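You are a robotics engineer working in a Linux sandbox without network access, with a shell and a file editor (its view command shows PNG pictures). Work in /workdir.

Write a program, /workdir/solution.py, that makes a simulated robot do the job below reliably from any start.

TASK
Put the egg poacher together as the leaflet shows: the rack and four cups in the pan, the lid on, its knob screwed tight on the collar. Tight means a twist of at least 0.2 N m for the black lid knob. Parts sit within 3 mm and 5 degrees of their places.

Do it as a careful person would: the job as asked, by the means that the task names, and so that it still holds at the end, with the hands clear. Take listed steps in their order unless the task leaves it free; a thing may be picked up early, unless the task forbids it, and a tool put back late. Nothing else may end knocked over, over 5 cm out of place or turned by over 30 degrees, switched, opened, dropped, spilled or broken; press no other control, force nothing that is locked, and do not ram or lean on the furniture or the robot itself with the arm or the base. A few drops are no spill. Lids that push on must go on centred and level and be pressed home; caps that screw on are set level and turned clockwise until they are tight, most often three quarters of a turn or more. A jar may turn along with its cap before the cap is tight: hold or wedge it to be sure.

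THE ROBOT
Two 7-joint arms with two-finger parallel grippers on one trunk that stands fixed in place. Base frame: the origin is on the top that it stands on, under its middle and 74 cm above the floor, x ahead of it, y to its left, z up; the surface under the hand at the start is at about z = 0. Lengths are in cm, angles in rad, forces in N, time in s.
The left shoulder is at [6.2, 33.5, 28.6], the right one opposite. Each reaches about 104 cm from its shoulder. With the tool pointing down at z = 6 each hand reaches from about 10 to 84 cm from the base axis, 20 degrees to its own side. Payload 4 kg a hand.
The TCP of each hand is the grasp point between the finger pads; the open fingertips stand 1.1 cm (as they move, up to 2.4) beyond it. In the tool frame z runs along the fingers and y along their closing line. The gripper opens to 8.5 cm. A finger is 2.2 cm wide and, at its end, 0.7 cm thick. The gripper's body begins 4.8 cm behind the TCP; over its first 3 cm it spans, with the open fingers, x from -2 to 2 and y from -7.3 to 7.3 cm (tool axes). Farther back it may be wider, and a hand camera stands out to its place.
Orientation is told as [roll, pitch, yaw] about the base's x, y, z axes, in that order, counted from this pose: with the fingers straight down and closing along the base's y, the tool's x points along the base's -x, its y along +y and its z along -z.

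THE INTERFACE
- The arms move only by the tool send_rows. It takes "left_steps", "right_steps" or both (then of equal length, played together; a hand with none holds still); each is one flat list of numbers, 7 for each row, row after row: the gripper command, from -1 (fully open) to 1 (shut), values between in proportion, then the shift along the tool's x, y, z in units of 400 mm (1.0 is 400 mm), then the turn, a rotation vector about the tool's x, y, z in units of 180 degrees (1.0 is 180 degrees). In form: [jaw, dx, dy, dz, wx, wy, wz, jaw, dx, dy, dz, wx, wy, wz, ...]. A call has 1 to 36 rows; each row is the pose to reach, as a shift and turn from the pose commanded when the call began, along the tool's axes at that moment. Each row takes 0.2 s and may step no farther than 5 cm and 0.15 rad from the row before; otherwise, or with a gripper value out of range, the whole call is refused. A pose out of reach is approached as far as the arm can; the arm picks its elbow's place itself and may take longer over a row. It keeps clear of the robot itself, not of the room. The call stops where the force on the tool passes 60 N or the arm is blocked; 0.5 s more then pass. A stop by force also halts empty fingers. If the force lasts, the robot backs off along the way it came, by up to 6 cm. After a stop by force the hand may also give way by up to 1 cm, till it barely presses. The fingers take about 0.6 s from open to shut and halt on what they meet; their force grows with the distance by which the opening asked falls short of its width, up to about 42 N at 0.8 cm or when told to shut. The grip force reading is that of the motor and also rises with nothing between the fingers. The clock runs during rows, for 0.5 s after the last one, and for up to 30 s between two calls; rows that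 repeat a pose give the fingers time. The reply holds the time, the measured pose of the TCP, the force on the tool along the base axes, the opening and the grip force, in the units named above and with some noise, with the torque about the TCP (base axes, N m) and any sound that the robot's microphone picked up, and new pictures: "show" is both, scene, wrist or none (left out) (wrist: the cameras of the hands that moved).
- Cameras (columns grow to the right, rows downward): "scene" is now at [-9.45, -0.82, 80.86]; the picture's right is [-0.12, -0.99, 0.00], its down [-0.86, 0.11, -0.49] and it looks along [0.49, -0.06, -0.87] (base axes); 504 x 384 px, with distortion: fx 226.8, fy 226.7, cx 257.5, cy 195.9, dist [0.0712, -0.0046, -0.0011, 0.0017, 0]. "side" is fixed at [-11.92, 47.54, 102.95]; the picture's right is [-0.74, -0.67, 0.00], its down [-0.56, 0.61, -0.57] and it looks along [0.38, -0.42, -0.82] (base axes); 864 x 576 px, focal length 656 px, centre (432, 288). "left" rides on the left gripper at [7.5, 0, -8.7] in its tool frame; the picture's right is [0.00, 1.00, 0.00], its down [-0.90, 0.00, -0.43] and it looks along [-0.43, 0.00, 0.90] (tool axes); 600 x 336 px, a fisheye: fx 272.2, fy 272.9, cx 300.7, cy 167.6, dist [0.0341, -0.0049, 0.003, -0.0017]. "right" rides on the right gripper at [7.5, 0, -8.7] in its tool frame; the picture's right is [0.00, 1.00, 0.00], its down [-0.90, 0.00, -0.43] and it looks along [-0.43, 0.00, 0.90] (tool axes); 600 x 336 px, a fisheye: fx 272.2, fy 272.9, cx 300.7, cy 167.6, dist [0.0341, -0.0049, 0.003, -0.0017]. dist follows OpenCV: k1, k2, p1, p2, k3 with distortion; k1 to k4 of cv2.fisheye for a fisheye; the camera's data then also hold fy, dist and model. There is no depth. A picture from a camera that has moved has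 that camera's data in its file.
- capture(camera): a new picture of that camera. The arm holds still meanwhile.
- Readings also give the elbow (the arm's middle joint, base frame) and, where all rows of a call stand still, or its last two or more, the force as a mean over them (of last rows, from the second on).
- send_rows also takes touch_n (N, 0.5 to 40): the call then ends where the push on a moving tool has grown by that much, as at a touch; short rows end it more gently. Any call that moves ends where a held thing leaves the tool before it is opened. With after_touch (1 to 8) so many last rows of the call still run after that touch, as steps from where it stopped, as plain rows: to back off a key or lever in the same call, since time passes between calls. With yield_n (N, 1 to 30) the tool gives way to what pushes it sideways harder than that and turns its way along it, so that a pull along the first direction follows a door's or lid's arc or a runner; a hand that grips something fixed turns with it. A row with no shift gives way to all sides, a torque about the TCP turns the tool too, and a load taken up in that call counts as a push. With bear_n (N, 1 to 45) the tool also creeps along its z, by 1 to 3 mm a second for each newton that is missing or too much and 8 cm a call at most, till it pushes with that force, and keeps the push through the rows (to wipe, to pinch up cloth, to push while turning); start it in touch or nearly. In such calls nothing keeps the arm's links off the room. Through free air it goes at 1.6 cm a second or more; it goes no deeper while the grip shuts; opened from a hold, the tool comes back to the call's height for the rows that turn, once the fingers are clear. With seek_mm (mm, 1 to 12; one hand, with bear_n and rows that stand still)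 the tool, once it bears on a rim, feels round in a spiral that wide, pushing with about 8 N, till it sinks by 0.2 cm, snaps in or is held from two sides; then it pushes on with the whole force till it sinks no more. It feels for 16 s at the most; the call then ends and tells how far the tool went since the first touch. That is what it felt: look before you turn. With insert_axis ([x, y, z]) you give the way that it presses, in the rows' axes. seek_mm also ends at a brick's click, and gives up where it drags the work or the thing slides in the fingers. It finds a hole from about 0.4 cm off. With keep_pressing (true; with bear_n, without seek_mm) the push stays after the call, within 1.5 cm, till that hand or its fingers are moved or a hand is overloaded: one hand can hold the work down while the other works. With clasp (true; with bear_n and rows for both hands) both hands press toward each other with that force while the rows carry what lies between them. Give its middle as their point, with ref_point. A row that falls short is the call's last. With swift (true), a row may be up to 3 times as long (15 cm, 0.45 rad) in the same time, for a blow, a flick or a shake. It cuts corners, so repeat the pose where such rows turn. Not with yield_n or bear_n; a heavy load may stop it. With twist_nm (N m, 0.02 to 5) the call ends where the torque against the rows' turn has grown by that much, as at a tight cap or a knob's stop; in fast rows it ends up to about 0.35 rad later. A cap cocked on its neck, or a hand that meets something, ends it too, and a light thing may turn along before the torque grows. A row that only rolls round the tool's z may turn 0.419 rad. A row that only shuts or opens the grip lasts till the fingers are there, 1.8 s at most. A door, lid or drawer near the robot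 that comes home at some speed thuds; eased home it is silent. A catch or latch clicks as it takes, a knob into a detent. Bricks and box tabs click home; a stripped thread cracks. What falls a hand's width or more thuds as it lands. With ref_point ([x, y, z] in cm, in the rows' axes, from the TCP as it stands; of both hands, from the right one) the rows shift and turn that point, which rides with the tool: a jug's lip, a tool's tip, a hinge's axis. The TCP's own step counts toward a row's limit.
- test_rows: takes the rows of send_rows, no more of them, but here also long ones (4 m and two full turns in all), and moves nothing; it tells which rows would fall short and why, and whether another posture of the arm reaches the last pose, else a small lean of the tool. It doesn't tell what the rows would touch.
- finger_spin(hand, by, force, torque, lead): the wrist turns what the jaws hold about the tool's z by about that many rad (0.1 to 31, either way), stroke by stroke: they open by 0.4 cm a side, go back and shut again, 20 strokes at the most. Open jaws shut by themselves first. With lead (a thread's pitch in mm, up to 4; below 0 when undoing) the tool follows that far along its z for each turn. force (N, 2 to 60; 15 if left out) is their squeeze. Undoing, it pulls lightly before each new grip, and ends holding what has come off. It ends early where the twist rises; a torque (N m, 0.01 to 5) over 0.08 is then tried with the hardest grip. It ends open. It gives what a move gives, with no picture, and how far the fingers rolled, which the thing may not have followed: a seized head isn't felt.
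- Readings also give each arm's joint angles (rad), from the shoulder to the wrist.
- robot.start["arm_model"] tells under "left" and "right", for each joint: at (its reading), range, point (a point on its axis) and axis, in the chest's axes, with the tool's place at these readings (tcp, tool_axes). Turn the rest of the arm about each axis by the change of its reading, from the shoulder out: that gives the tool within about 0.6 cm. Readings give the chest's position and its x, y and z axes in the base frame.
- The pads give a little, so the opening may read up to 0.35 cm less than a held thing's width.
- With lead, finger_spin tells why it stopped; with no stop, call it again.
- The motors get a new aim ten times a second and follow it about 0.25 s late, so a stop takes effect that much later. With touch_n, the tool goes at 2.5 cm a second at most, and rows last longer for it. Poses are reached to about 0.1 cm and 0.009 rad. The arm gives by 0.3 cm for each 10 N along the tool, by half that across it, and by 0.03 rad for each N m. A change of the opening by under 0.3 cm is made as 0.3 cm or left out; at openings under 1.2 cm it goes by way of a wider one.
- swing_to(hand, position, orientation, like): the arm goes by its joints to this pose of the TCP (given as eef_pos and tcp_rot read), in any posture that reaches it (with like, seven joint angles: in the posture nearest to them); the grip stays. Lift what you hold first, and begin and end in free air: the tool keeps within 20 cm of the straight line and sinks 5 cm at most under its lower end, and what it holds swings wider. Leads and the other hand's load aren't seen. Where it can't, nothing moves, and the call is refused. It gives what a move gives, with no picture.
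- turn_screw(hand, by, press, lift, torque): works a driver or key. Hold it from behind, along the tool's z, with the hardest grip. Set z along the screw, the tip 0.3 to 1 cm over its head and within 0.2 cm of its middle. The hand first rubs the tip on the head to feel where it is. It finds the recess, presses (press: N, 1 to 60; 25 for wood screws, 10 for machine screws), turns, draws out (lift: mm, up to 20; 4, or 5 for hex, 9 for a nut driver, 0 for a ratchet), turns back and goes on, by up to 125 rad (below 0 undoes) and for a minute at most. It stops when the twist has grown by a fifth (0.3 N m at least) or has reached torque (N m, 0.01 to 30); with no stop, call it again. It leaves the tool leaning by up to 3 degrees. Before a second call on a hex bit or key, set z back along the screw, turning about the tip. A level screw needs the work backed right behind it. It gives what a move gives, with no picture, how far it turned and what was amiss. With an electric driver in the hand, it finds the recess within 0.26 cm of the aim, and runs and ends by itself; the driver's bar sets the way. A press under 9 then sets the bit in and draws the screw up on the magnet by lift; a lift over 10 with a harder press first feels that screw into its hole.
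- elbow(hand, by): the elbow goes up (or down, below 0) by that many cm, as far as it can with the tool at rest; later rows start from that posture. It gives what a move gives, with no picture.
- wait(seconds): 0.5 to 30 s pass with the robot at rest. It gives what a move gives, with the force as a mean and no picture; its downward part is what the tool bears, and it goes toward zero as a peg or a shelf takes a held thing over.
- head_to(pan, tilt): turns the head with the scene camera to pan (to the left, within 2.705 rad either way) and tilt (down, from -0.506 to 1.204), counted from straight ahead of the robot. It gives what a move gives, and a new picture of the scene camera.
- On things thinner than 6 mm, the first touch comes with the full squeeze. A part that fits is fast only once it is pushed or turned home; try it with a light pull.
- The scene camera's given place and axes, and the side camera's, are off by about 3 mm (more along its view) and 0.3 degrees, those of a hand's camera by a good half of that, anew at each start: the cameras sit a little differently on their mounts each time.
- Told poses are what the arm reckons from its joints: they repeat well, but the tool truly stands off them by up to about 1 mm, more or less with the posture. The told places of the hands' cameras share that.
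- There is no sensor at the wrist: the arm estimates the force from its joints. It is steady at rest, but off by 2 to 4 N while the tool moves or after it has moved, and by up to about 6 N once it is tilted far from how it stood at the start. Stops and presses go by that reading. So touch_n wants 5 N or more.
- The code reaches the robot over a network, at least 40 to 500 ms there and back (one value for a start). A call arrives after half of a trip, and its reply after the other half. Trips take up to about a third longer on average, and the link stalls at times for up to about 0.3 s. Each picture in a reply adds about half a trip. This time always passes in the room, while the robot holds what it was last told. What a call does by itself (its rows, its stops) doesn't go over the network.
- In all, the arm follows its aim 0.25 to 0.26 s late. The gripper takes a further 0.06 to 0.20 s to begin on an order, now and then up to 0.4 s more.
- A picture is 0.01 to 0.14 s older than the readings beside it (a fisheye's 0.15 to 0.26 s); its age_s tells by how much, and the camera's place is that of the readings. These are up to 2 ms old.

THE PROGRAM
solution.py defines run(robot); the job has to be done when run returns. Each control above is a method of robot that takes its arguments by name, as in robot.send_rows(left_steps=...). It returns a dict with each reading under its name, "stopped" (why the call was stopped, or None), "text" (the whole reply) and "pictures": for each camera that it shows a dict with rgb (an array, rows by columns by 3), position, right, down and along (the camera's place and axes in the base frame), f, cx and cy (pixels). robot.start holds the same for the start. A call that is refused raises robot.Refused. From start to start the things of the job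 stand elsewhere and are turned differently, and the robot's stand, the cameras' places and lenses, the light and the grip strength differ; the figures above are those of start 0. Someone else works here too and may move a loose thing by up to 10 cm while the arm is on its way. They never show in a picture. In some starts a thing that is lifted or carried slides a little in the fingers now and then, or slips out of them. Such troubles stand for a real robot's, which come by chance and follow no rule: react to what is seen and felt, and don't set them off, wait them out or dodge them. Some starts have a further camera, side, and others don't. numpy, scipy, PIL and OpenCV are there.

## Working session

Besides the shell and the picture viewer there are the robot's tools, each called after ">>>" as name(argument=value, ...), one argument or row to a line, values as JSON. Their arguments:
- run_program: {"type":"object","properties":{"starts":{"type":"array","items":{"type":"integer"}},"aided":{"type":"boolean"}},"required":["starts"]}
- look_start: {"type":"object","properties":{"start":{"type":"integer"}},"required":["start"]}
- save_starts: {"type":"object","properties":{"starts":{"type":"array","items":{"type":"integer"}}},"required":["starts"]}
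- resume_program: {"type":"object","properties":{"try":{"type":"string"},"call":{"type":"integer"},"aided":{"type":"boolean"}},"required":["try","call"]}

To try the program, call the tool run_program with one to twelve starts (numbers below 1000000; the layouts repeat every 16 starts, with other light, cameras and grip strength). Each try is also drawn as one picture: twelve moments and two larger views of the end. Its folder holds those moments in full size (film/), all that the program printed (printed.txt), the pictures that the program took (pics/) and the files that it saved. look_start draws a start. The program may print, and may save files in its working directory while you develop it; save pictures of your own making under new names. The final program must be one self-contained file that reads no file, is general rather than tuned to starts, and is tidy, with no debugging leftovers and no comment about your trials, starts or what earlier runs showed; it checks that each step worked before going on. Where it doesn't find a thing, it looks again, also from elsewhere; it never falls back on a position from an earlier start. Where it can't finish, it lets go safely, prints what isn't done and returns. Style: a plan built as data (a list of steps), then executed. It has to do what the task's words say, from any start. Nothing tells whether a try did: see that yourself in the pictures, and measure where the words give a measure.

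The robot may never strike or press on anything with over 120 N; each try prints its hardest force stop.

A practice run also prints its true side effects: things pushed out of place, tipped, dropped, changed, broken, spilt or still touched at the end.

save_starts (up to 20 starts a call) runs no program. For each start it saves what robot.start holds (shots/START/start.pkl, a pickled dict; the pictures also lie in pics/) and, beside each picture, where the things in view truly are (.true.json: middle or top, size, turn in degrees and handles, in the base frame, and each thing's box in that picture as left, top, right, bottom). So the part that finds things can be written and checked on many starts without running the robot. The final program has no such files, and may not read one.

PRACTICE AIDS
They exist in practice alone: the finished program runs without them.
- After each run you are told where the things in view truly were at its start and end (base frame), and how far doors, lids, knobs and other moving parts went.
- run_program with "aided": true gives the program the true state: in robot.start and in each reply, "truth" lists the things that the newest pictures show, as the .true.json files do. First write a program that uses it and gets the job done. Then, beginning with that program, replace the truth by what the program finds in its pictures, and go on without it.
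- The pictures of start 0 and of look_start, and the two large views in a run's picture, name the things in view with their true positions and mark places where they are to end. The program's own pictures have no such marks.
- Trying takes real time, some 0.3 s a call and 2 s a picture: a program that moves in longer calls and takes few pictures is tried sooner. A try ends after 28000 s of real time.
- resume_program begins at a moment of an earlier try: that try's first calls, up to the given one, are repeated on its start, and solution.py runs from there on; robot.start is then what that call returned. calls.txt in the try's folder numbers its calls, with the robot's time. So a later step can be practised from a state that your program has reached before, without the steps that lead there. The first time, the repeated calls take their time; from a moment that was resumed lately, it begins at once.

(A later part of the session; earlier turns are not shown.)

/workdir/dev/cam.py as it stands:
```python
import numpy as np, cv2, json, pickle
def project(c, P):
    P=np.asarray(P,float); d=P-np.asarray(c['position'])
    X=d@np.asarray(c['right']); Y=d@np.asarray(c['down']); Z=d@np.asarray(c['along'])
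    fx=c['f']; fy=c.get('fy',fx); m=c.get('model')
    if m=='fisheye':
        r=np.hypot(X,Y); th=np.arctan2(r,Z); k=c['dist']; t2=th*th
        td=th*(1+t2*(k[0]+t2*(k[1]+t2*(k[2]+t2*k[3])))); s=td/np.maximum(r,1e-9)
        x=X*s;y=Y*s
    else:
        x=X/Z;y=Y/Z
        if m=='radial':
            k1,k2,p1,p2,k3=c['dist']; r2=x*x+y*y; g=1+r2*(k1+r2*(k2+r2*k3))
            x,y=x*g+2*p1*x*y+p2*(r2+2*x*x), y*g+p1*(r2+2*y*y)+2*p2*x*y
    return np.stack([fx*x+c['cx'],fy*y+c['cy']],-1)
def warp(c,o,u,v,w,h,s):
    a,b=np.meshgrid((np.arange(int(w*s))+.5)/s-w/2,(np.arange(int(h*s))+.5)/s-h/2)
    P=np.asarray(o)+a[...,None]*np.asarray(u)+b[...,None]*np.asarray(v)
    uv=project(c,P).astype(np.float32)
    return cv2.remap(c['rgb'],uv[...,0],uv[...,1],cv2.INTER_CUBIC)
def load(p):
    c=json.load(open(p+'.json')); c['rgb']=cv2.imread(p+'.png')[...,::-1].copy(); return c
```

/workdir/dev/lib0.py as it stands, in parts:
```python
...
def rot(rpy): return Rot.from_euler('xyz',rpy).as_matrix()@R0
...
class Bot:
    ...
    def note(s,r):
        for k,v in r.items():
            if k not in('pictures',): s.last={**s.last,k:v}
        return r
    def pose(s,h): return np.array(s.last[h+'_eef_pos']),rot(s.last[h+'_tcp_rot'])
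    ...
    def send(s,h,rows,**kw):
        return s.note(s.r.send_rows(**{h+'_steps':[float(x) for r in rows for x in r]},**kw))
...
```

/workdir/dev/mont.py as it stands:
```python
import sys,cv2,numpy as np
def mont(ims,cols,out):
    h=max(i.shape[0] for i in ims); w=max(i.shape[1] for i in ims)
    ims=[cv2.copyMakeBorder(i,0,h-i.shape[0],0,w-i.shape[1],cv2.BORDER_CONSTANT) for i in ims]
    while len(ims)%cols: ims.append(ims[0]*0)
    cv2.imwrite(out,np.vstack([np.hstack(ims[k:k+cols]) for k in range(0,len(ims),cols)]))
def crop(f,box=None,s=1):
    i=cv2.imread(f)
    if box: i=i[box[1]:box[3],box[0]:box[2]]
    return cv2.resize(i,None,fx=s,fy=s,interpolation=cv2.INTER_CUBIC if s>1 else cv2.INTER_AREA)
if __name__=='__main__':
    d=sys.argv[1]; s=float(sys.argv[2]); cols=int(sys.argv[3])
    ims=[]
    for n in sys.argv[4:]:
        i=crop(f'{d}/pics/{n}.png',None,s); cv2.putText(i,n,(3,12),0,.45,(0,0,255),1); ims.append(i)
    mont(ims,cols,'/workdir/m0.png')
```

View /workdir/m0.png

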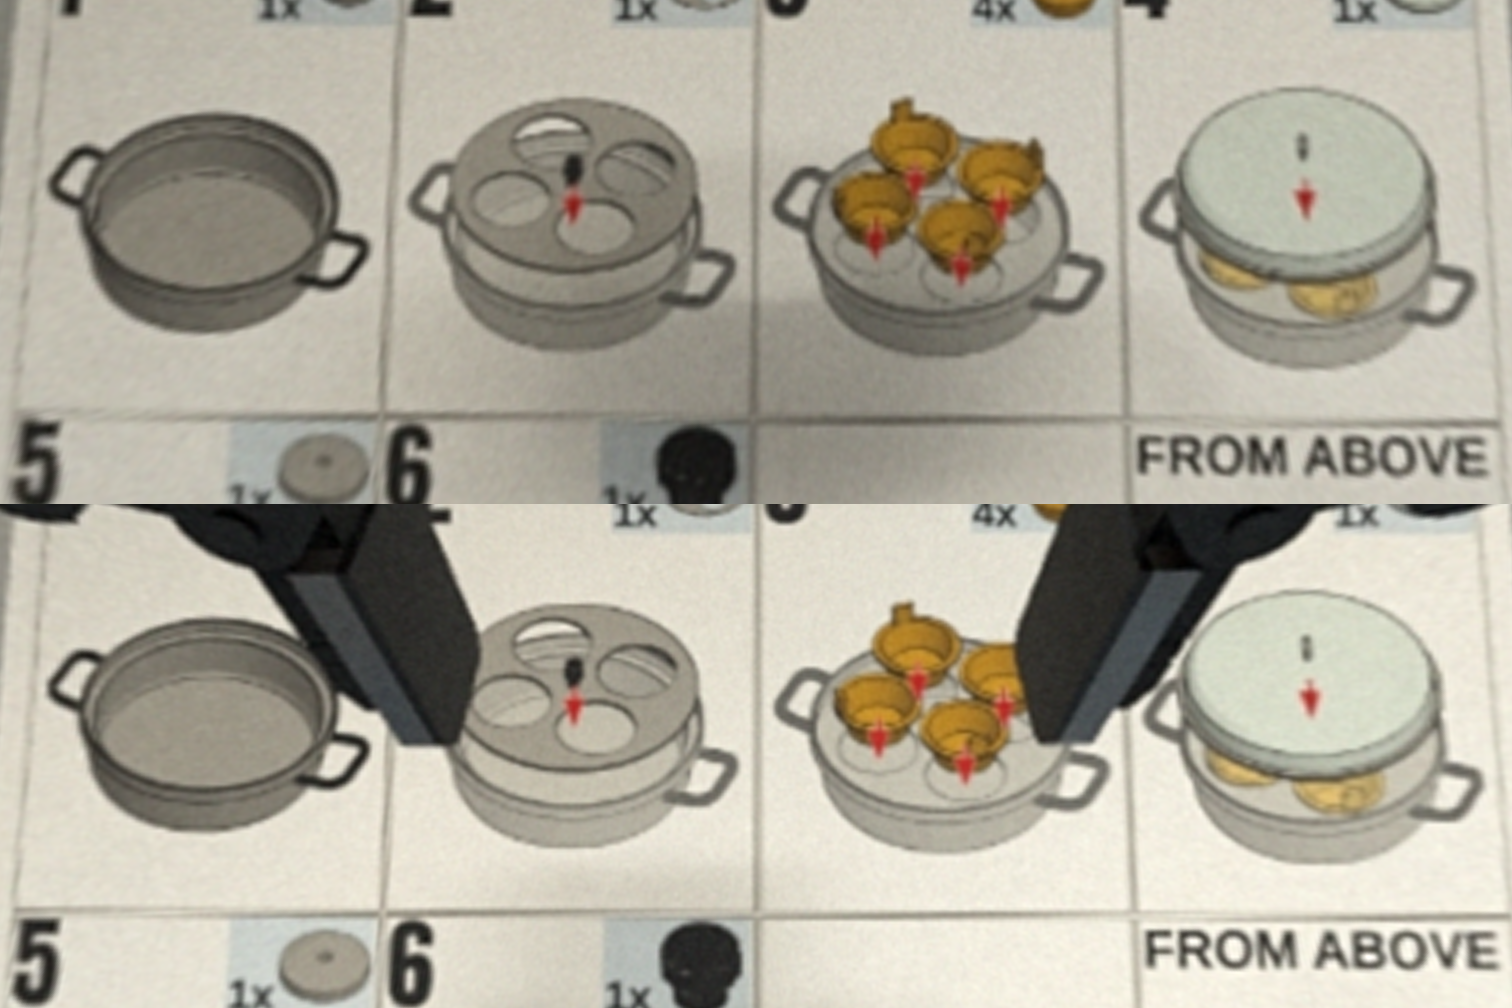

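```bash
cd /workdir
cat > dev/prof.py <<'E'
import sys; sys.path.insert(0,'/workdir/dev')
from cam import *
from mont import mont
def side(c,xy,z0,z1,w,s):
    d=np.array([*xy,0])-np.array(c['position']); d[2]=0; d/=np.linalg.norm(d)
    u=np.array([d[1],-d[0],0])
    im=warp(c,[*xy,(z0+z1)/2],u,[0,0,-1],w,z1-z0,s)[...,::-1].copy()
    for z in range(int(np.ceil(z0)),int(z1)+1):
        y=int((z1-z)*s); cv2.putText(im,str(z),(0,y),0,.4,(0,0,255),1)
        for x in range(-int(w/2),int(w/2)+1): cv2.circle(im,(int((x+w/2)*s),y),1,(0,0,255) if x else (0,255,0),-1)
    return im
def top(c,xy,z,w,s):
    im=warp(c,[*xy,z],[0,-1,0],[-1,0,0],w,w,s)[...,::-1].copy()
    for a in range(-int(w/2),int(w/2)+1):
        for b in range(-int(w/2),int(w/2)+1): cv2.circle(im,(int((a+w/2)*s),int((b+w/2)*s)),1,(0,0,255) if a or b else (0,255,0),-1)
    return im
E
python3 -c "
import sys; sys.path.insert(0,'dev')
from prof import *
L=lambda n: load('runs/002_start8/pics/'+n)
ims=[side(L('030_left'),(14.1,-10.5),-3,7,10,50),top(L('023_left'),(22.7,22.4),3,10,50),side(L('019_left'),(48.9,31.8),-2,5,7,70),
side(L('045_right'),(45.4,-46.1),-2,5,7,70),side(L('045_right'),(43.8,-27.5),1,8,7,70),side(L('038_right'),(43.8,-27.5),1,8,7,70),top(L('049_right'),(21.6,-29.2),.6,7,70),side(L('013_left'),(21.6,-29.2),-3,4,7,70),side(L('023_left'),(13.3,7),-3,7,10,50)]
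mont(ims,3,'m0.png')
"
```

```text
(no output)
```

View /workdir/m0.png

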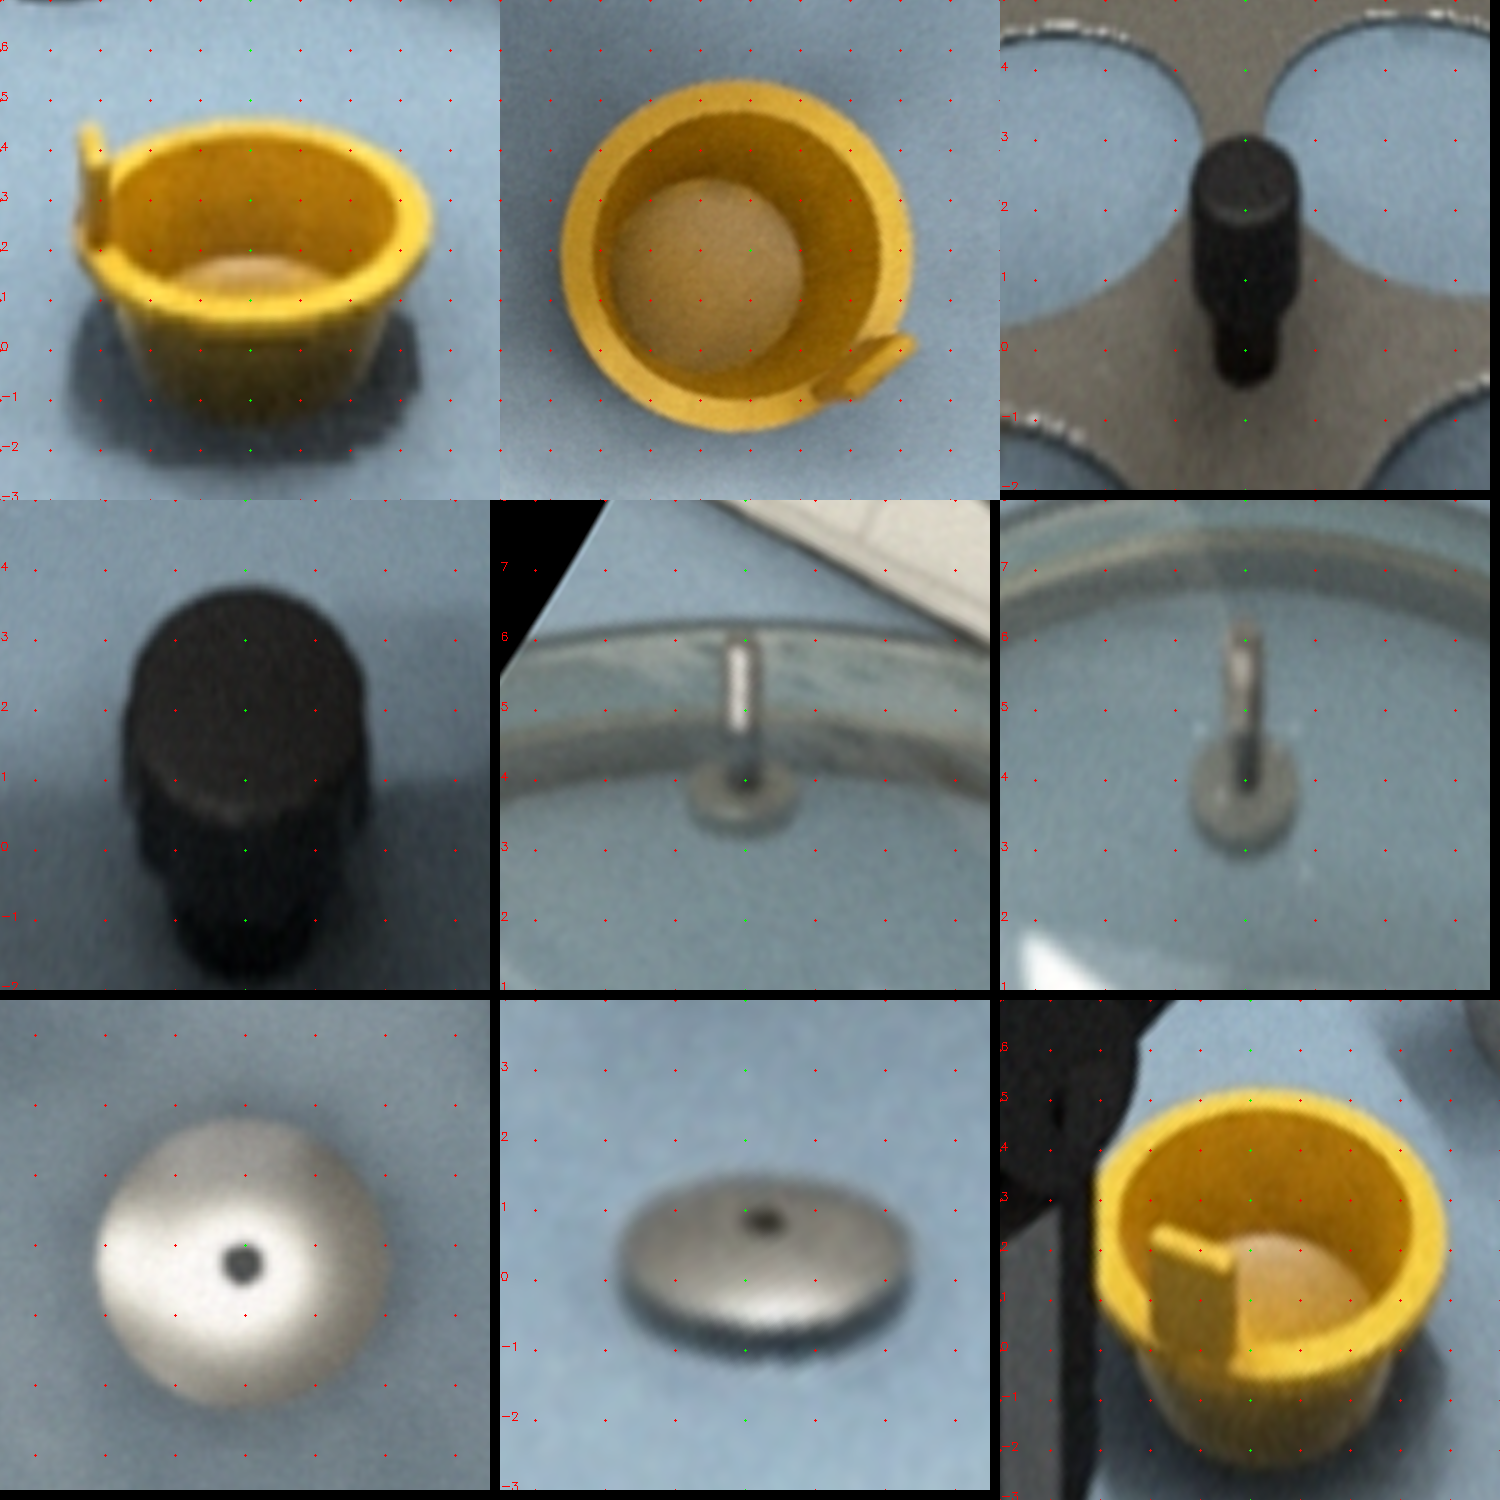

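```bash
cd /workdir; cat > dev/t.py <<'E'
import sys; sys.path.insert(0,'dev')
from prof import *
L=lambda n: load('runs/002_start8/pics/'+n)
def grid(c,o,u,v,w,h,s,st):
    im=warp(c,o,u,v,w,h,s)[...,::-1].copy(); o=np.array(o,float);u=np.array(u,float);v=np.array(v,float)
    ou=o@u; ov=o@v
    for a in np.arange(np.ceil((ou-w/2)/st)*st,ou+w/2,st):
        cv2.putText(im,'%g'%(a*u.sum()),(int((a-ou+w/2)*s)-8,10),0,.35,(0,0,255),1)
        for b in np.arange(np.ceil((ov-h/2)/st)*st,ov+h/2,st):
            cv2.circle(im,(int((a-ou+w/2)*s),int((b-ov+h/2)*s)),1,(0,0,255),-1)
            cv2.putText(im,'%g'%(b*v.sum()),(0,int((b-ov+h/2)*s)+3),0,.35,(0,0,255),1)
    return im
if __name__=='__main__':
  ims=[grid(L('030_left'),[0,0,10],[1,0,0],[0,0,-1],34,30,15,5),grid(L('000_scene'),[0,0,12],[0,-1,0],[-1,0,0],34,30,15,5),grid(L('000_side'),[0,0,12],[0,-1,0],[-1,0,0],34,30,15,5),
  grid(L('000_side'),[0,0,35],[1,0,0],[0,0,-1],80,75,6,10),grid(L('000_scene'),[25,0,0],[0,-1,0],[-1,0,0],170,150,3,20),grid(L('000_side'),[25,0,0],[0,-1,0],[-1,0,0],170,150,3,20)]
  mont(ims,3,'m0.png')
E
python3 dev/t.py
```

```text
(no output)
```

View /workdir/m0.png

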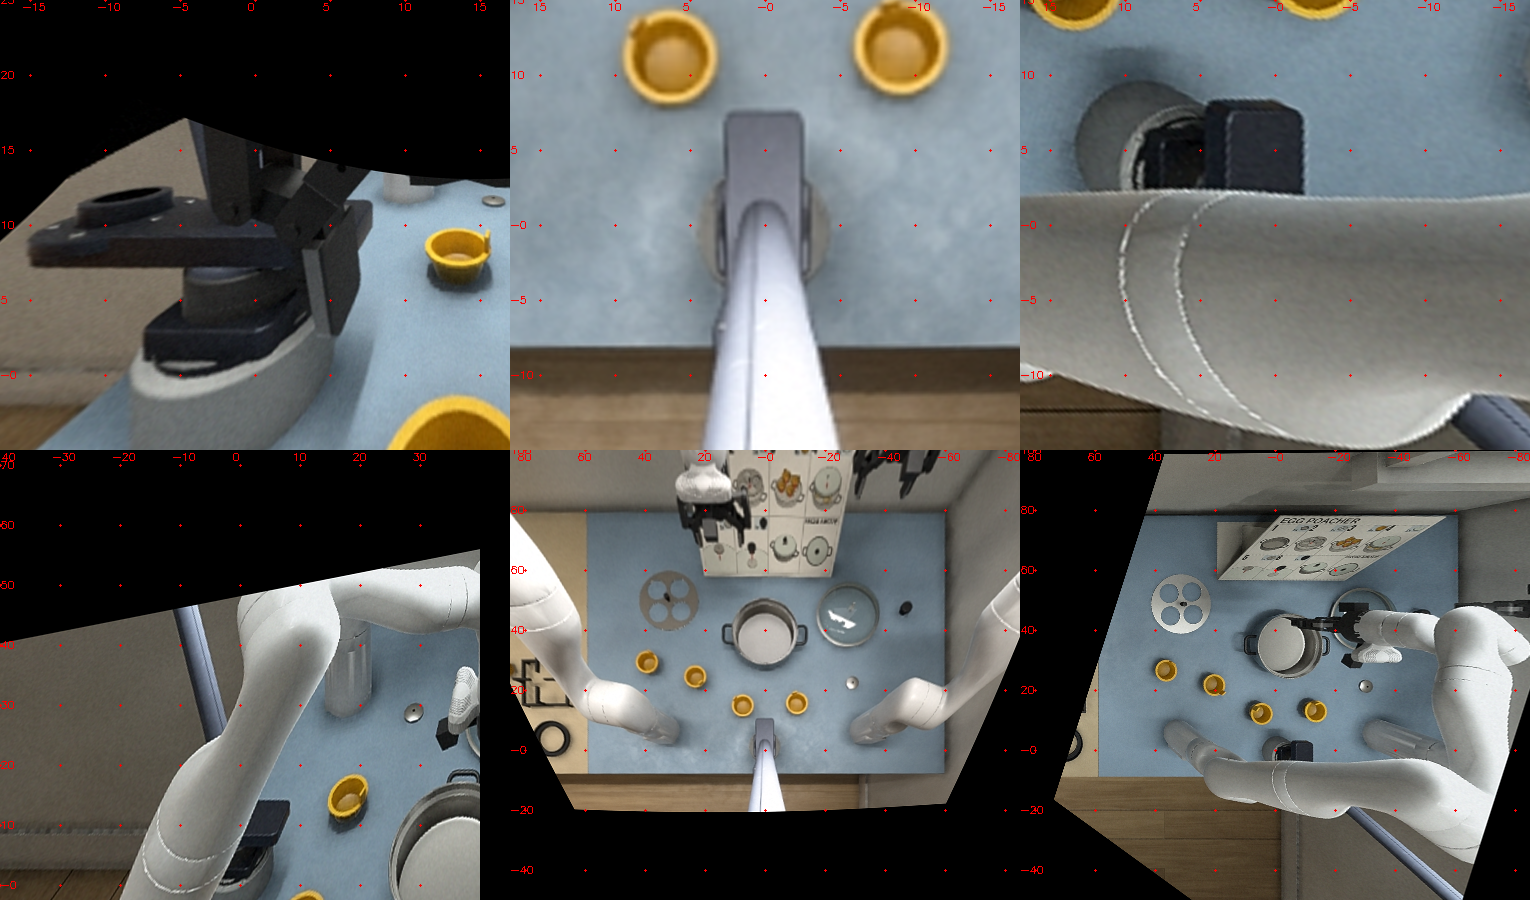

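```bash
cd /workdir; cat > dev/kin0.py <<'E'
def unit(v):
    return v / np.linalg.norm(v, axis=-1, keepdims=True)
def wrap(a):
    return (a + np.pi) % (2 * np.pi) - np.pi
class Arm:
    def __init__(self, model, chest, axes):
        frame = np.array(axes).T
        self.at = np.array(model["at"]); self.range = np.array(model["range"])
        self.points = np.array(model["point"]) @ frame.T + chest
        self.axes = unit(np.array(model["axis"]) @ frame.T)
        self.tcp = frame @ model["tcp"] + chest
        self.tool = frame @ Rot.from_matrix(np.array(model["tool_axes"]).T).as_matrix()
        self.shoulder = np.array([*self.points[0, :2], self.points[1, 2]])
        self.upper = np.linalg.norm(self.points[3] - self.points[1])
        self.fore = np.linalg.norm(self.points[5] - self.points[3])
        self.hand = np.linalg.norm(self.tcp - self.points[5])
    def forward(self, q):
        q = np.atleast_2d(q)
        R = np.broadcast_to(np.eye(3), (len(q), 3, 3)); t = np.zeros((len(q), 3))
        points, axes = [], []
        for i in range(7):
            point = R @ self.points[i] + t
            points.append(point); axes.append(R @ self.axes[i])
            R = R @ Rot.from_rotvec(np.outer(q[:, i] - self.at[i], self.axes[i])).as_matrix()
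            t = point - R @ self.points[i]
        return R @ self.tcp + t, R @ self.tool, np.stack(points, 1), np.stack(axes, 1)
    def swivel(self,q):
        p,R,pts,ax=self.forward(q)
        line=unit(pts[:,5]-self.shoulder); side=unit(np.cross([0,0,1.],line)); up=np.cross(line,side)
        e=pts[:,3]-self.shoulder
        return np.arctan2((e*side).sum(1),(e*up).sum(1))
    def inverse(self, p, R, swivel):
        reach = p - self.hand * R[:, :, 2] - self.shoulder
        span = np.linalg.norm(reach, axis=1); line = reach / span[:, None]
        side = unit(np.cross([0, 0, 1.], line)); up = np.cross(line, side)
        normal = side * np.cos(swivel)[:, None] - up * np.sin(swivel)[:, None]
        bend = np.arccos(np.clip((span**2 - self.upper**2 - self.fore**2) / (2 * self.upper * self.fore), -1, .99))
        rise = np.arctan2(self.fore * np.sin(bend), self.upper + self.fore * np.cos(bend))
        elbow = line * np.cos(rise)[:, None] + np.cross(line, normal) * np.sin(rise)[:, None]
        q = np.zeros((len(p), 7))
        q[:, 0] = np.arctan2(elbow[:, 1], elbow[:, 0]) * np.sign(self.axes[0, 2])
        q[:, 1] = np.arccos(elbow[:, 2]); q[:, 3] = bend
        def turn(i, a, b, axes):
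            return np.arctan2((np.cross(a, b) * axes[:, i]).sum(1), (a * b).sum(1) - (a * axes[:, i]).sum(1) * (b * axes[:, i]).sum(1))
        _, _, pts, axes = self.forward(q)
        q[:, 2] = turn(2, axes[:, 3] * np.sign((axes[:, 3] * np.cross(pts[:,3]-pts[:,1], pts[:,5]-pts[:,3])).sum(1))[:, None], np.cross(elbow, line), axes)
        q[:, 5] = 1.0
        _, Q, pts, axes = self.forward(q)
        q[:, 4] = turn(4, Q[:, :, 2], R[:, :, 2], axes)
        q[:, 5] = np.arccos(np.clip((unit(pts[:, 5] - pts[:, 4]) * R[:, :, 2]).sum(1), -1, 1))
        _, Q, _, axes = self.forward(q)
        q[:, 6] = turn(6, Q[:, :, 0], R[:, :, 0], axes)
        for _ in range(5):
            at, Q, pts, axes = self.forward(q)
            miss = np.hstack([(p - at) / 30, Rot.from_matrix(R @ Q.transpose(0, 2, 1)).as_rotvec()])
            J = np.concatenate([np.cross(axes, at[:, None] - pts) / 30, axes], 2).transpose(0, 2, 1)
            q += (J.transpose(0, 2, 1) @ np.linalg.solve(J @ J.transpose(0, 2, 1) + 1e-4 * np.eye(6), miss[..., None]))[..., 0]
        return wrap(q), np.linalg.norm(miss, axis=1) < 0.003
E
cat dev/lib0.py dev/kin0.py > solution.py; cat >> solution.py <<'E'
def run(robot):
    b=Bot(robot); s=robot.start
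    A={h:Arm(s['arm_model'][h],np.array(s['chest position']),s['chest axes']) for h in('left','right')}
    def st(h,tag):
        q=b.last[h+'_joint angles']; p,R,_,_=A[h].forward(q)
        print(tag,'t',b.last['time_s'],'q',q,'sw %.2f'%A[h].swivel(q)[0],'fkerr',np.round(p[0]-b.pose(h)[0],2),b.last['stopped'])
    def swing(h,p,r,sw):
        q,ok=A[h].inverse(np.array([p],float),rot(r)[None],np.array([sw]))
        try:
            b.note(robot.swing_to(hand=h,position=p,orientation=r,like=q[0].tolist())); print('want',np.round(q[0],2),ok,'err',np.round(b.pose(h)[0]-p,2),np.round(np.array(b.last[h+'_tcp_rot'])-r,3)); st(h,'swing')
        except robot.Refused as e: print('REF',p,r,e)
    def mv(h,p,r,step=4.5):
        b.send(h,b.rows(h,p,rot(r),step)); st(h,'rows %s %s'%(p,r))
    h='right'; st(h,'start')
    swing(h,[40,-25,25],[0,0,0],0)
    mv(h,[40,-25,10],[0,0,0],2)
    mv(h,[40,-25,25],[0,0,0],2)
    mv(h,[38,0,20],[0,0,0])
    mv(h,[32,-25,15],[0,0,0])
    mv(h,[32,-25,15],[0,0,-1.5])
    mv(h,[32,-25,15],[0,0,-3.])
    b.note(robot.elbow(hand=h,by=10)); st(h,'elbow up')
    swing(h,[40,-25,20],[0,0,0.5],0.3)
    b.send(h,[[-1,0,0,0,0,0,0]]*10); st(h,'still')
    b.send(h,[[-1,0,0,.002*k,0,0,0] for k in range(1,21)]); st(h,'creep')
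    swing(h,[40,-25,20],[0,0,0.5],0.0)
    swing(h,[40,-25,20],[0,0,-3.1],0.0)
    swing(h,[42,-25,20],[0,0,-3.1],0.0)
    swing(h,[35,-25,25],[0,0,0],0.0)
    h='left'; st(h,'start')
    swing(h,[40,30,25],[0,0,0],0)
    mv(h,[40,30,10],[0,0,0],2)
    mv(h,[40,30,25],[0,0,0],2)
    for p,r in [([12,0,20],[0,0,0]),([12,0,8],[0,0,0]),([12,0,8],[0,0,3.1]),([6,0,30],[0,0,3.1]),([62,10,12],[0,0,0])]:
        rows=b.rows(h,p,rot(r),1000,10)
        print(p,r,robot.test_rows(left_steps=[float(x) for x in rows[0]])['text'][:500])
    swing(h,[72,10,20],[0,0,0],0)
    print(robot.head_to(pan=0.,tilt=1.2)['pictures'].keys())
E
```

```text
(no output)
```

>>> run_program(
  starts=[4],
  aided=true,
)

```text
start 4: the program ran to its end; ended at 81 s after 25 calls; force stops 0; side effects: none; picture: runs/003_start4/film.png
truly, at the start (base frame, cm): poacher pan middle [35.4, 9.4, 2.8], turned -90.0 degrees; poacher rack middle [43.4, 36.9, 1.4], turned -70.0 degrees; poaching cup middle [15.7, 22.4, 2.3], turned -7.0 degrees; poaching cup middle [21.5, 38.2, 2.3], turned 54.0 degrees; poaching cup middle [15.9, 57.4, 2.3], turned -65.0 degrees; poaching cup middle [17.4, -1.5, 2.3], turned -31.0 degrees; glass poacher lid middle [47.9, -30.6, 3.3], turned -151.0 degrees; steel lid collar middle [16.5, -14.0, 0.5], turned 17.0 degrees; black lid knob middle [29.4, -25.0, 1.4], turned 51.0 degrees; egg poacher leaflet middle [66.8, 9.4, 13.3], turned -90.0 degrees
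truly, at the end (base frame, cm): poacher pan middle [35.4, 9.4, 2.8], turned -90.0 degrees; poacher rack middle [43.4, 36.9, 1.4], turned -70.0 degrees; poaching cup middle [15.7, 22.4, 2.3], turned -7.0 degrees; poaching cup middle [21.5, 38.2, 2.3], turned 54.0 degrees; poaching cup middle [15.9, 57.4, 2.3], turned -65.0 degrees; poaching cup middle [17.4, -1.5, 2.3], turned -31.0 degrees; glass poacher lid middle [47.9, -30.6, 3.3], turned -151.0 degrees; steel lid collar middle [16.5, -14.0, 0.5], turned 17.0 degrees; black lid knob middle [29.4, -25.0, 1.4], turned 51.0 degrees; egg poacher leaflet middle [66.8, 9.4, 13.3], turned -90.0 degrees
sw 0.04 fkerr [-0.01  0.03  0.02] None
elbow up t 16.9 q [0.543, 0.169, 0.286, 2.283, -0.075, 0.702, -0.059] sw 0.04 fkerr [-0.02  0.03  0.02] None
want [ 0.95  0.3   0.91  2.   -0.28  0.98 -2.54] [ True] err [0.02 0.02 0.03] [0.003 0.003 0.004]
swing t 24.8 q [0.923, 0.293, 0.878, 1.991, -0.274, 0.981, -2.546] sw 0.26 fkerr [0.05 0.05 0.04] None
still t 27.3 q [0.923, 0.293, 0.878, 1.991, -0.274, 0.981, -2.546] sw 0.26 fkerr [0.05 0.06 0.04] None
creep t 31.9 q [0.901, 0.321, 0.862, 2.021, -0.305, 0.934, -2.515] sw 0.27 fkerr [0.02 0.02 0.03] None
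want [ 0.23  0.23  0.    1.97 -0.    0.94 -2.87] [ True] err [-0.03  0.    0.01] [ 0.002  0.    -0.003]
swing t 34.8 q [0.262, 0.229, 0.042, 1.976, -0.014, 0.937, -2.855] sw -0.01 fkerr [ 0.01  0.07 -0.03] None
want [ 0.23  0.23  0.    1.97 -0.    0.94 -0.19] [ True] err [0.01 0.02 0.02] [-0.002  0.002 -0.003]
swing t 43.3 q [0.194, 0.23, -0.04, 1.974, 0.01, 0.935, -0.201] sw -0.03 fkerr [0.03 0.03 0.  ] None
want [ 0.22  0.27  0.    1.92 -0.    0.95 -0.17] [ True] err [0.07 0.   0.01] [-0.002  0.    -0.003]
swing t 44.2 q [0.185, 0.272, -0.035, 1.915, 0.009, 0.955, -0.187] sw -0.03 fkerr [-0.03  0.01  0.01] None
want [ 0.27  0.05  0.    2.   -0.    1.09  2.88] [ True] err [0.02 0.01 0.01] [0.002 0.002 0.   ]
swing t 53.7 q [0.145, 0.059, -0.124, 1.997, 0.005, 1.087, 2.871] sw -0.03 fkerr [-0.    0.03 -0.01] None
start t 53.7 q [0.614, 0.435, 1.148, 1.484, -0.396, 1.478, -2.606] sw -0.52 fkerr [-0.01  0.   -0.04] None
want [ 0.09  0.15  0.    1.9  -0.    1.1   3.06] [ True] err [0.01 0.01 0.  ] [0.    0.002 0.002]
swing t 70.8 q [0.084, 0.148, 0.0, 1.894, 0.0, 1.103, 3.056] sw 0.02 fkerr [-0.02  0.   -0.02] None
rows [40, 30, 10] [0, 0, 0] t 73.0 q [-0.077, 0.426, -0.211, 2.138, 0.155, 0.595, 2.896] sw 0.11 fkerr [-0.    0.05  0.  ] None
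rows [40, 30, 25] [0, 0, 0] t 75.1 q [-0.218, 0.157, -0.347, 1.892, 0.061, 1.096, 2.997] sw 0.09 fkerr [ 0.01  0.02 -0.05] None
[12, 0, 20] [0, 0, 0] every row is in reach
[12, 0, 8] [0, 0, 0] every row is in reach
[12, 0, 8] [0, 0, 3.1] every row is in reach
[6, 0, 30] [0, 0, 3.1] every row is in reach
[62, 10, 12] [0, 0, 0] every row is in reach
want [ 0.33  1.21  0.    0.12 -0.    1.81  2.81] [ True] err [-2.91  7.45  4.53] [-0.047  0.026  0.042]
swing t 79.4 q [0.185, 0.946, -0.115, 0.562, 0.04, 1.649, 2.848] sw 0.16 fkerr [-0.    0.02 -0.06] stopped (left hand): the arm was blocked (hand on something outside); the commanded pose is now the measured one
dict_keys(['scene'])
```

```bash
cd /workdir; cat runs/*start4/printed.txt | head -24
```

```text
start t 0.0 q [0.166, 0.639, -0.565, 1.232, 0.335, 1.36, 2.429] sw -0.39 fkerr [ 0.06 -0.03  0.03] None
want [ 0.23  0.16  0.    1.87 -0.    1.1   2.92] [ True] err [ 0.04 -0.01  0.04] [ 0.001 -0.004 -0.001]
swing t 2.4 q [0.188, 0.162, -0.044, 1.874, 0.007, 1.101, 2.906] sw -0.03 fkerr [0.02 0.02 0.04] None
rows [40, -25, 10] [0, 0, 0] t 4.6 q [0.143, 0.429, -0.11, 2.122, 0.08, 0.597, 2.833] sw -0.07 fkerr [0.   0.04 0.04] None
rows [40, -25, 25] [0, 0, 0] t 6.8 q [0.087, 0.169, -0.162, 1.866, 0.03, 1.108, 2.878] sw -0.05 fkerr [ 0.04 -0.05  0.01] None
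rows [38, 0, 20] [0, 0, 0] t 8.5 q [0.62, 0.48, -0.269, 1.618, 0.141, 1.068, 2.213] sw -0.16 fkerr [-0.04  0.02 -0.  ] None
rows [32, -25, 15] [0, 0, 0] t 10.4 q [0.105, 0.178, -0.208, 2.267, 0.052, 0.702, 2.791] sw -0.06 fkerr [-0.03  0.06  0.01] None
rows [32, -25, 15] [0, 0, -1.5] t 13.2 q [0.3, 0.168, 0.009, 2.279, -0.005, 0.695, 1.356] sw -0.02 fkerr [-0.03 -0.02 -0.01] None
rows [32, -25, 15] [0, 0, -3.0] t 16.0 q [0.543, 0.169, 0.286, 2.283, -0.075, 0.702, -0.063] sw 0.04 fkerr [-0.01  0.03  0.02] None
elbow up t 16.9 q [0.543, 0.169, 0.286, 2.283, -0.075, 0.702, -0.059] sw 0.04 fkerr [-0.02  0.03  0.02] None
want [ 0.95  0.3   0.91  2.   -0.28  0.98 -2.54] [ True] err [0.02 0.02 0.03] [0.003 0.003 0.004]
swing t 24.8 q [0.923, 0.293, 0.878, 1.991, -0.274, 0.981, -2.546] sw 0.26 fkerr [0.05 0.05 0.04] None
still t 27.3 q [0.923, 0.293, 0.878, 1.991, -0.274, 0.981, -2.546] sw 0.26 fkerr [0.05 0.06 0.04] None
creep t 31.9 q [0.901, 0.321, 0.862, 2.021, -0.305, 0.934, -2.515] sw 0.27 fkerr [0.02 0.02 0.03] None
want [ 0.23  0.23  0.    1.97 -0.    0.94 -2.87] [ True] err [-0.03  0.    0.01] [ 0.002  0.    -0.003]
swing t 34.8 q [0.262, 0.229, 0.042, 1.976, -0.014, 0.937, -2.855] sw -0.01 fkerr [ 0.01  0.07 -0.03] None
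want [ 0.23  0.23  0.    1.97 -0.    0.94 -0.19] [ True] err [0.01 0.02 0.02] [-0.002  0.002 -0.003]
swing t 43.3 q [0.194, 0.23, -0.04, 1.974, 0.01, 0.935, -0.201] sw -0.03 fkerr [0.03 0.03 0.  ] None
want [ 0.22  0.27  0.    1.92 -0.    0.95 -0.17] [ True] err [0.07 0.   0.01] [-0.002  0.    -0.003]
swing t 44.2 q [0.185, 0.272, -0.035, 1.915, 0.009, 0.955, -0.187] sw -0.03 fkerr [-0.03  0.01  0.01] None
want [ 0.27  0.05  0.    2.   -0.    1.09  2.88] [ True] err [0.02 0.01 0.01] [0.002 0.002 0.   ]
swing t 53.7 q [0.145, 0.059, -0.124, 1.997, 0.005, 1.087, 2.871] sw -0.03 fkerr [-0.    0.03 -0.01] None
start t 53.7 q [0.614, 0.435, 1.148, 1.484, -0.396, 1.478, -2.606] sw -0.52 fkerr [-0.01  0.   -0.04] None
want [ 0.09  0.15  0.    1.9  -0.    1.1   3.06] [ True] err [0.01 0.01 0.  ] [0.    0.002 0.002]
```

```bash
cd /workdir
cat > dev/exp0.py <<'E'
class X(Bot):
    def __init__(s,robot):
        super().__init__(robot); st=robot.start
        s.A={h:Arm(st['arm_model'][h],np.array(st['chest position']),st['chest axes']) for h in('left','right')}
    def swing(s,h,p,r,sw=0.):
        p=[float(x) for x in p]; r=[float(x) for x in r]
        q,ok=s.A[h].inverse(np.array([p],float),rot(r)[None],np.array([sw]))
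        s.note(s.r.swing_to(hand=h,position=p,orientation=r,like=q[0].tolist())); s.st(h,'swing')
    def st(s,h,tag):
        l=s.last; print(tag,'t',l['time_s'],l[h+'_eef_pos'],l[h+'_tcp_rot'],'F',l[h+'_wrist_force'],'M',l[h+'_moment'],'w',l[h+'_gripper_width'],l[h+'_grasp_force'],l['stopped'] or '', l.get('sound',''))
    def mv(s,h,p,yaw,step=2,**kw):
        r=s.send(h,s.rows(h,p,rot([0,0,yaw]),step),**kw); s.st(h,'mv'); return r
    def w(s,h,w):
        s.jaw[h]=1-2*w/8.5; s.send(h,[[s.jaw[h],0,0,0,0,0,0]]); s.st(h,'jaw%.1f'%w)
    def tr(s,h,*names):
        r=s.r.capture(camera=h)
        for t in r['truth']:
            if any(n in t['name'] for n in names): print('   T',t['name'],t['centre'],t['yaw'],t['tilt'],t['foot_top_z'],{a:b for a,b in t.items() if a not in ('name','centre','size','yaw','tilt','box','foot_top_z')})
E
cat dev/lib0.py dev/kin0.py dev/exp0.py > solution.py; cat >> solution.py <<'E'
def run(robot):
    b=X(robot); L,R='left','right'; d=np.radians; pi=np.pi
    b.swing(R,[30,-33,40],[0,0,-0.5])
    b.swing(L,[40,20,20],[0,0,-1.0])
    # fingertip length by opening
    for w in (8.5,7,5.5,4,1.5):
        b.w(L,w); b.mv(L,[33,18,5.2 if w<8 else 6],-1.0) if False else None
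        b.mv(L,[47,15,10],-1.0); b.mv(L,[47,15,3],-1.0)
        b.mv(L,[47,15,0],-1.0,0.2,touch_n=6); b.note(robot.wait(seconds=.5)); b.st(L,'touch')
        b.mv(L,[47,15,4],-1.0)
    b.mv(L,[47,20,12],-1.0)
    # rack
    b.w(L,3.5); b.mv(L,[48.9,31.8,12],-1.0); b.tr(L,'rack'); b.mv(L,[48.9,31.8,3.3],-1.0); b.tr(L,'rack'); b.w(L,0)
    b.mv(L,[48.9,31.8,12],-1.0); b.tr(L,'rack')
    y=-1.0+d(-94)
    b.swing(L,[35.6,-0.1,12],[0,0,y]); b.tr(L,'rack','pan')
    b.mv(L,[35.6,-0.1,9.5],y); b.mv(L,[35.6,-0.1,6],y,0.2,touch_n=6); b.tr(L,'rack','pan'); b.w(L,3.5); b.mv(L,[35.6,-0.1,20],y); b.tr(L,'rack','pan')
    # cup by tab
    c=np.array([14.1,-10.5])+3.15*np.array([np.cos(d(17)),np.sin(d(17))]); y=d(17-90)+pi
    b.w(L,2); b.swing(L,[*c,14],[0,0,y]); b.tr(L,'cup'); b.mv(L,[*c,5.8],y); b.tr(L,'cup'); b.w(L,0); b.mv(L,[*c,14.5],y); b.tr(L,'cup')
    a=d(-91+45); c=np.array([35.6,-0.1])+(5.3+3.15)*np.array([np.cos(a),np.sin(a)]); y=a+pi/2
    b.swing(L,[*c,14.5],[0,0,y]); b.tr(L,'cup'); b.mv(L,[*c,11],y); b.mv(L,[*c,6.5],y,0.2,touch_n=6); b.tr(L,'cup','rack'); b.w(L,1.3); b.mv(L,[*c,20],y); b.tr(L,'cup','rack')
    b.swing(L,[30,33,35],[0,0,0.5])
    # lid
    y=-1.0
    b.w(R,2.5); b.swing(R,[43.8,-27.5,16],[0,0,y]); b.tr(R,'lid'); b.mv(R,[43.8,-27.5,9],y); b.mv(R,[43.8,-27.5,5],y,0.2,touch_n=6)
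    z=b.pose(R)[0][2]; b.mv(R,[43.8,-27.5,z+.35],y); b.tr(R,'lid'); b.w(R,0); b.mv(R,[43.8,-27.5,16],y); b.note(robot.wait(seconds=.5)); b.st(R,'weigh'); b.tr(R,'lid')
    b.swing(R,[35.6,-.1,16],[0,0,y]); b.tr(R,'lid','pan'); b.mv(R,[35.6,-.1,13.5],y); b.mv(R,[35.6,-.1,10],y,0.2,touch_n=6); b.tr(R,'lid','pan')
    b.w(R,2.5); b.mv(R,[35.6,-.1,20],y); b.tr(R,'lid','pan')
E
```

```text
(no output)
```

>>> run_program(
  starts=[8],
  aided=true,
)

```text
start 8: the program ran to its end; ended at 157 s after 85 calls; force stops 0; side effects: none; picture: runs/004_start8/film.png
truly, at the start (base frame, cm): poacher pan middle [35.6, -0.1, 2.8], turned -91.0 degrees; poacher rack middle [48.9, 31.8, 1.4], turned 3.0 degrees; poaching cup middle [13.3, 7.0, 2.3], turned 51.0 degrees; poaching cup middle [22.7, 22.4, 2.3], turned -137.0 degrees; poaching cup middle [27.3, 38.0, 2.3], turned -31.0 degrees; poaching cup middle [14.1, -10.5, 2.3], turned 17.0 degrees; glass poacher lid middle [43.8, -27.5, 3.3], turned -87.0 degrees; steel lid collar middle [21.6, -29.2, 0.5], turned 80.0 degrees; black lid knob middle [45.4, -46.1, 1.4], turned -38.0 degrees; egg poacher leaflet middle [66.4, -1.2, 13.3], turned -90.0 degrees
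truly, at the end (base frame, cm): poacher pan middle [36.0, -0.4, 2.8], turned -91.0 degrees; poacher rack middle [55.7, 34.5, 1.4], turned 0.0 degrees; poaching cup middle [13.3, 7.0, 2.3], turned 51.0 degrees; poaching cup middle [22.7, 22.4, 2.3], turned -137.0 degrees; poaching cup middle [27.3, 38.0, 2.3], turned -31.0 degrees; poaching cup middle [39.4, -4.2, 2.7], turned -46.0 degrees; glass poacher lid middle [35.7, -0.1, 8.5], turned -86.0 degrees; steel lid collar middle [21.6, -29.2, 0.5], turned 80.0 degrees; black lid knob middle [45.4, -46.1, 1.4], turned -38.0 degrees; egg poacher leaflet middle [66.4, -1.2, 13.3], turned -90.0 degrees
-0.23, -0.09, -0.09] w 2.52 0.4 stopped in row 15 (right hand): the force on the tool changed by as much as was asked; the commanded pose now lies on the row's line, as far along as the tool got 
mv t 140.4 [43.77, -27.54, 7.08] [0.002, -0.005, -0.996] F [0.3, 0.8, -0.2] M [-0.06, -0.06, -0.1] w 2.52 0.0  
   T glass poacher lid [43.8, -27.5, 3.3] -87.0 0 [0.0, 6.5] {}
   T steel lid collar [21.6, -29.2, 0.5] 80.0 0 [0.0, 0.9] {}
   T black lid knob [45.4, -46.1, 1.4] -38.0 0 [0.0, 2.8] {}
jaw0.0 t 142.3 [43.77, -27.53, 7.08] [0.002, -0.005, -0.996] F [0.0, 0.4, -0.1] M [0.0, -0.05, -0.09] w 0.54 37.6  
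mv t 144.1 [43.81, -27.47, 16.1] [-0.002, -0.004, -0.996] F [-0.6, -0.3, -4.5] M [0.06, 0.03, -0.29] w 0.54 37.8  
weigh t 145.5 [43.8, -27.47, 16.05] [-0.004, -0.004, -0.996] F [-0.7, -0.3, -4.5] M [0.05, 0.02, -0.3] w 0.54 37.2  
   T glass poacher lid [43.8, -27.5, 11.9] -86.0 0 [8.6, 15.2] {}
   T steel lid collar [21.6, -29.2, 0.5] 80.0 0 [0.0, 0.9] {}
   T black lid knob [45.4, -46.1, 1.4] -38.0 0 [0.0, 2.8] {}
swing t 149.0 [35.57, -0.09, 15.92] [-0.002, 0.002, -0.998] F [-0.2, -0.3, -5.0] M [0.09, -0.23, -0.12] w 0.54 37.6  
   T poacher pan [36.0, -0.4, 2.8] -91.0 0 [0.0, 5.6] {}
   T glass poacher lid [35.6, -0.1, 11.8] -86.0 0 [8.4, 15.2] {}
   T steel lid collar [21.6, -29.2, 0.5] 80.0 0 [0.0, 0.9] {}
   T black lid knob [45.4, -46.1, 1.4] -38.0 0 [0.0, 2.8] {}
mv t 150.8 [35.63, -0.15, 13.54] [0.005, -0.002, -0.999] F [-1.3, -0.1, -3.8] M [0.0, -0.23, -0.22] w 0.54 37.3  
mv t 152.9 [35.68, -0.15, 12.79] [0.005, -0.002, -0.999] F [-0.3, 0.5, -3.7] M [-0.13, -0.15, 0.02] w 0.54 37.8 stopped in row 7 (right hand): the force on the tool changed by as much as was asked; the commanded pose now lies on the row's line, as far along as the tool got 
   T poacher pan [36.0, -0.4, 2.8] -91.0 0 [0.0, 5.6] {}
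   T glass poacher lid [35.7, -0.1, 8.6] -86.0 2 [4.8, 12.4] {}
   T steel lid collar [21.6, -29.2, 0.5] 80.0 0 [0.0, 0.9] {}
   T black lid knob [45.4, -46.1, 1.4] -38.0 0 [0.0, 2.8] {}
jaw2.5 t 154.8 [35.61, -0.11, 12.77] [0.005, -0.002, -0.999] F [-0.8, 1.3, -1.1] M [-0.11, -0.26, -0.16] w 2.48 0.1  
mv t 156.4 [35.63, -0.09, 19.98] [0.0, 0.003, -1.007] F [0.0, -0.1, 0.5] M [-0.01, -0.01, -0.07] w 2.48 0.0  
   T poacher pan [36.0, -0.4, 2.8] -91.0 0 [0.0, 5.6] {}
   T glass poacher lid [35.7, -0.1, 8.5] -86.0 4 [4.2, 12.7] {}
   T steel lid collar [21.6, -29.2, 0.5] 80.0 0 [0.0, 0.9] {}
   T black lid knob [45.4, -46.1, 1.4] -38.0 0 [0.0, 2.8] {}
```

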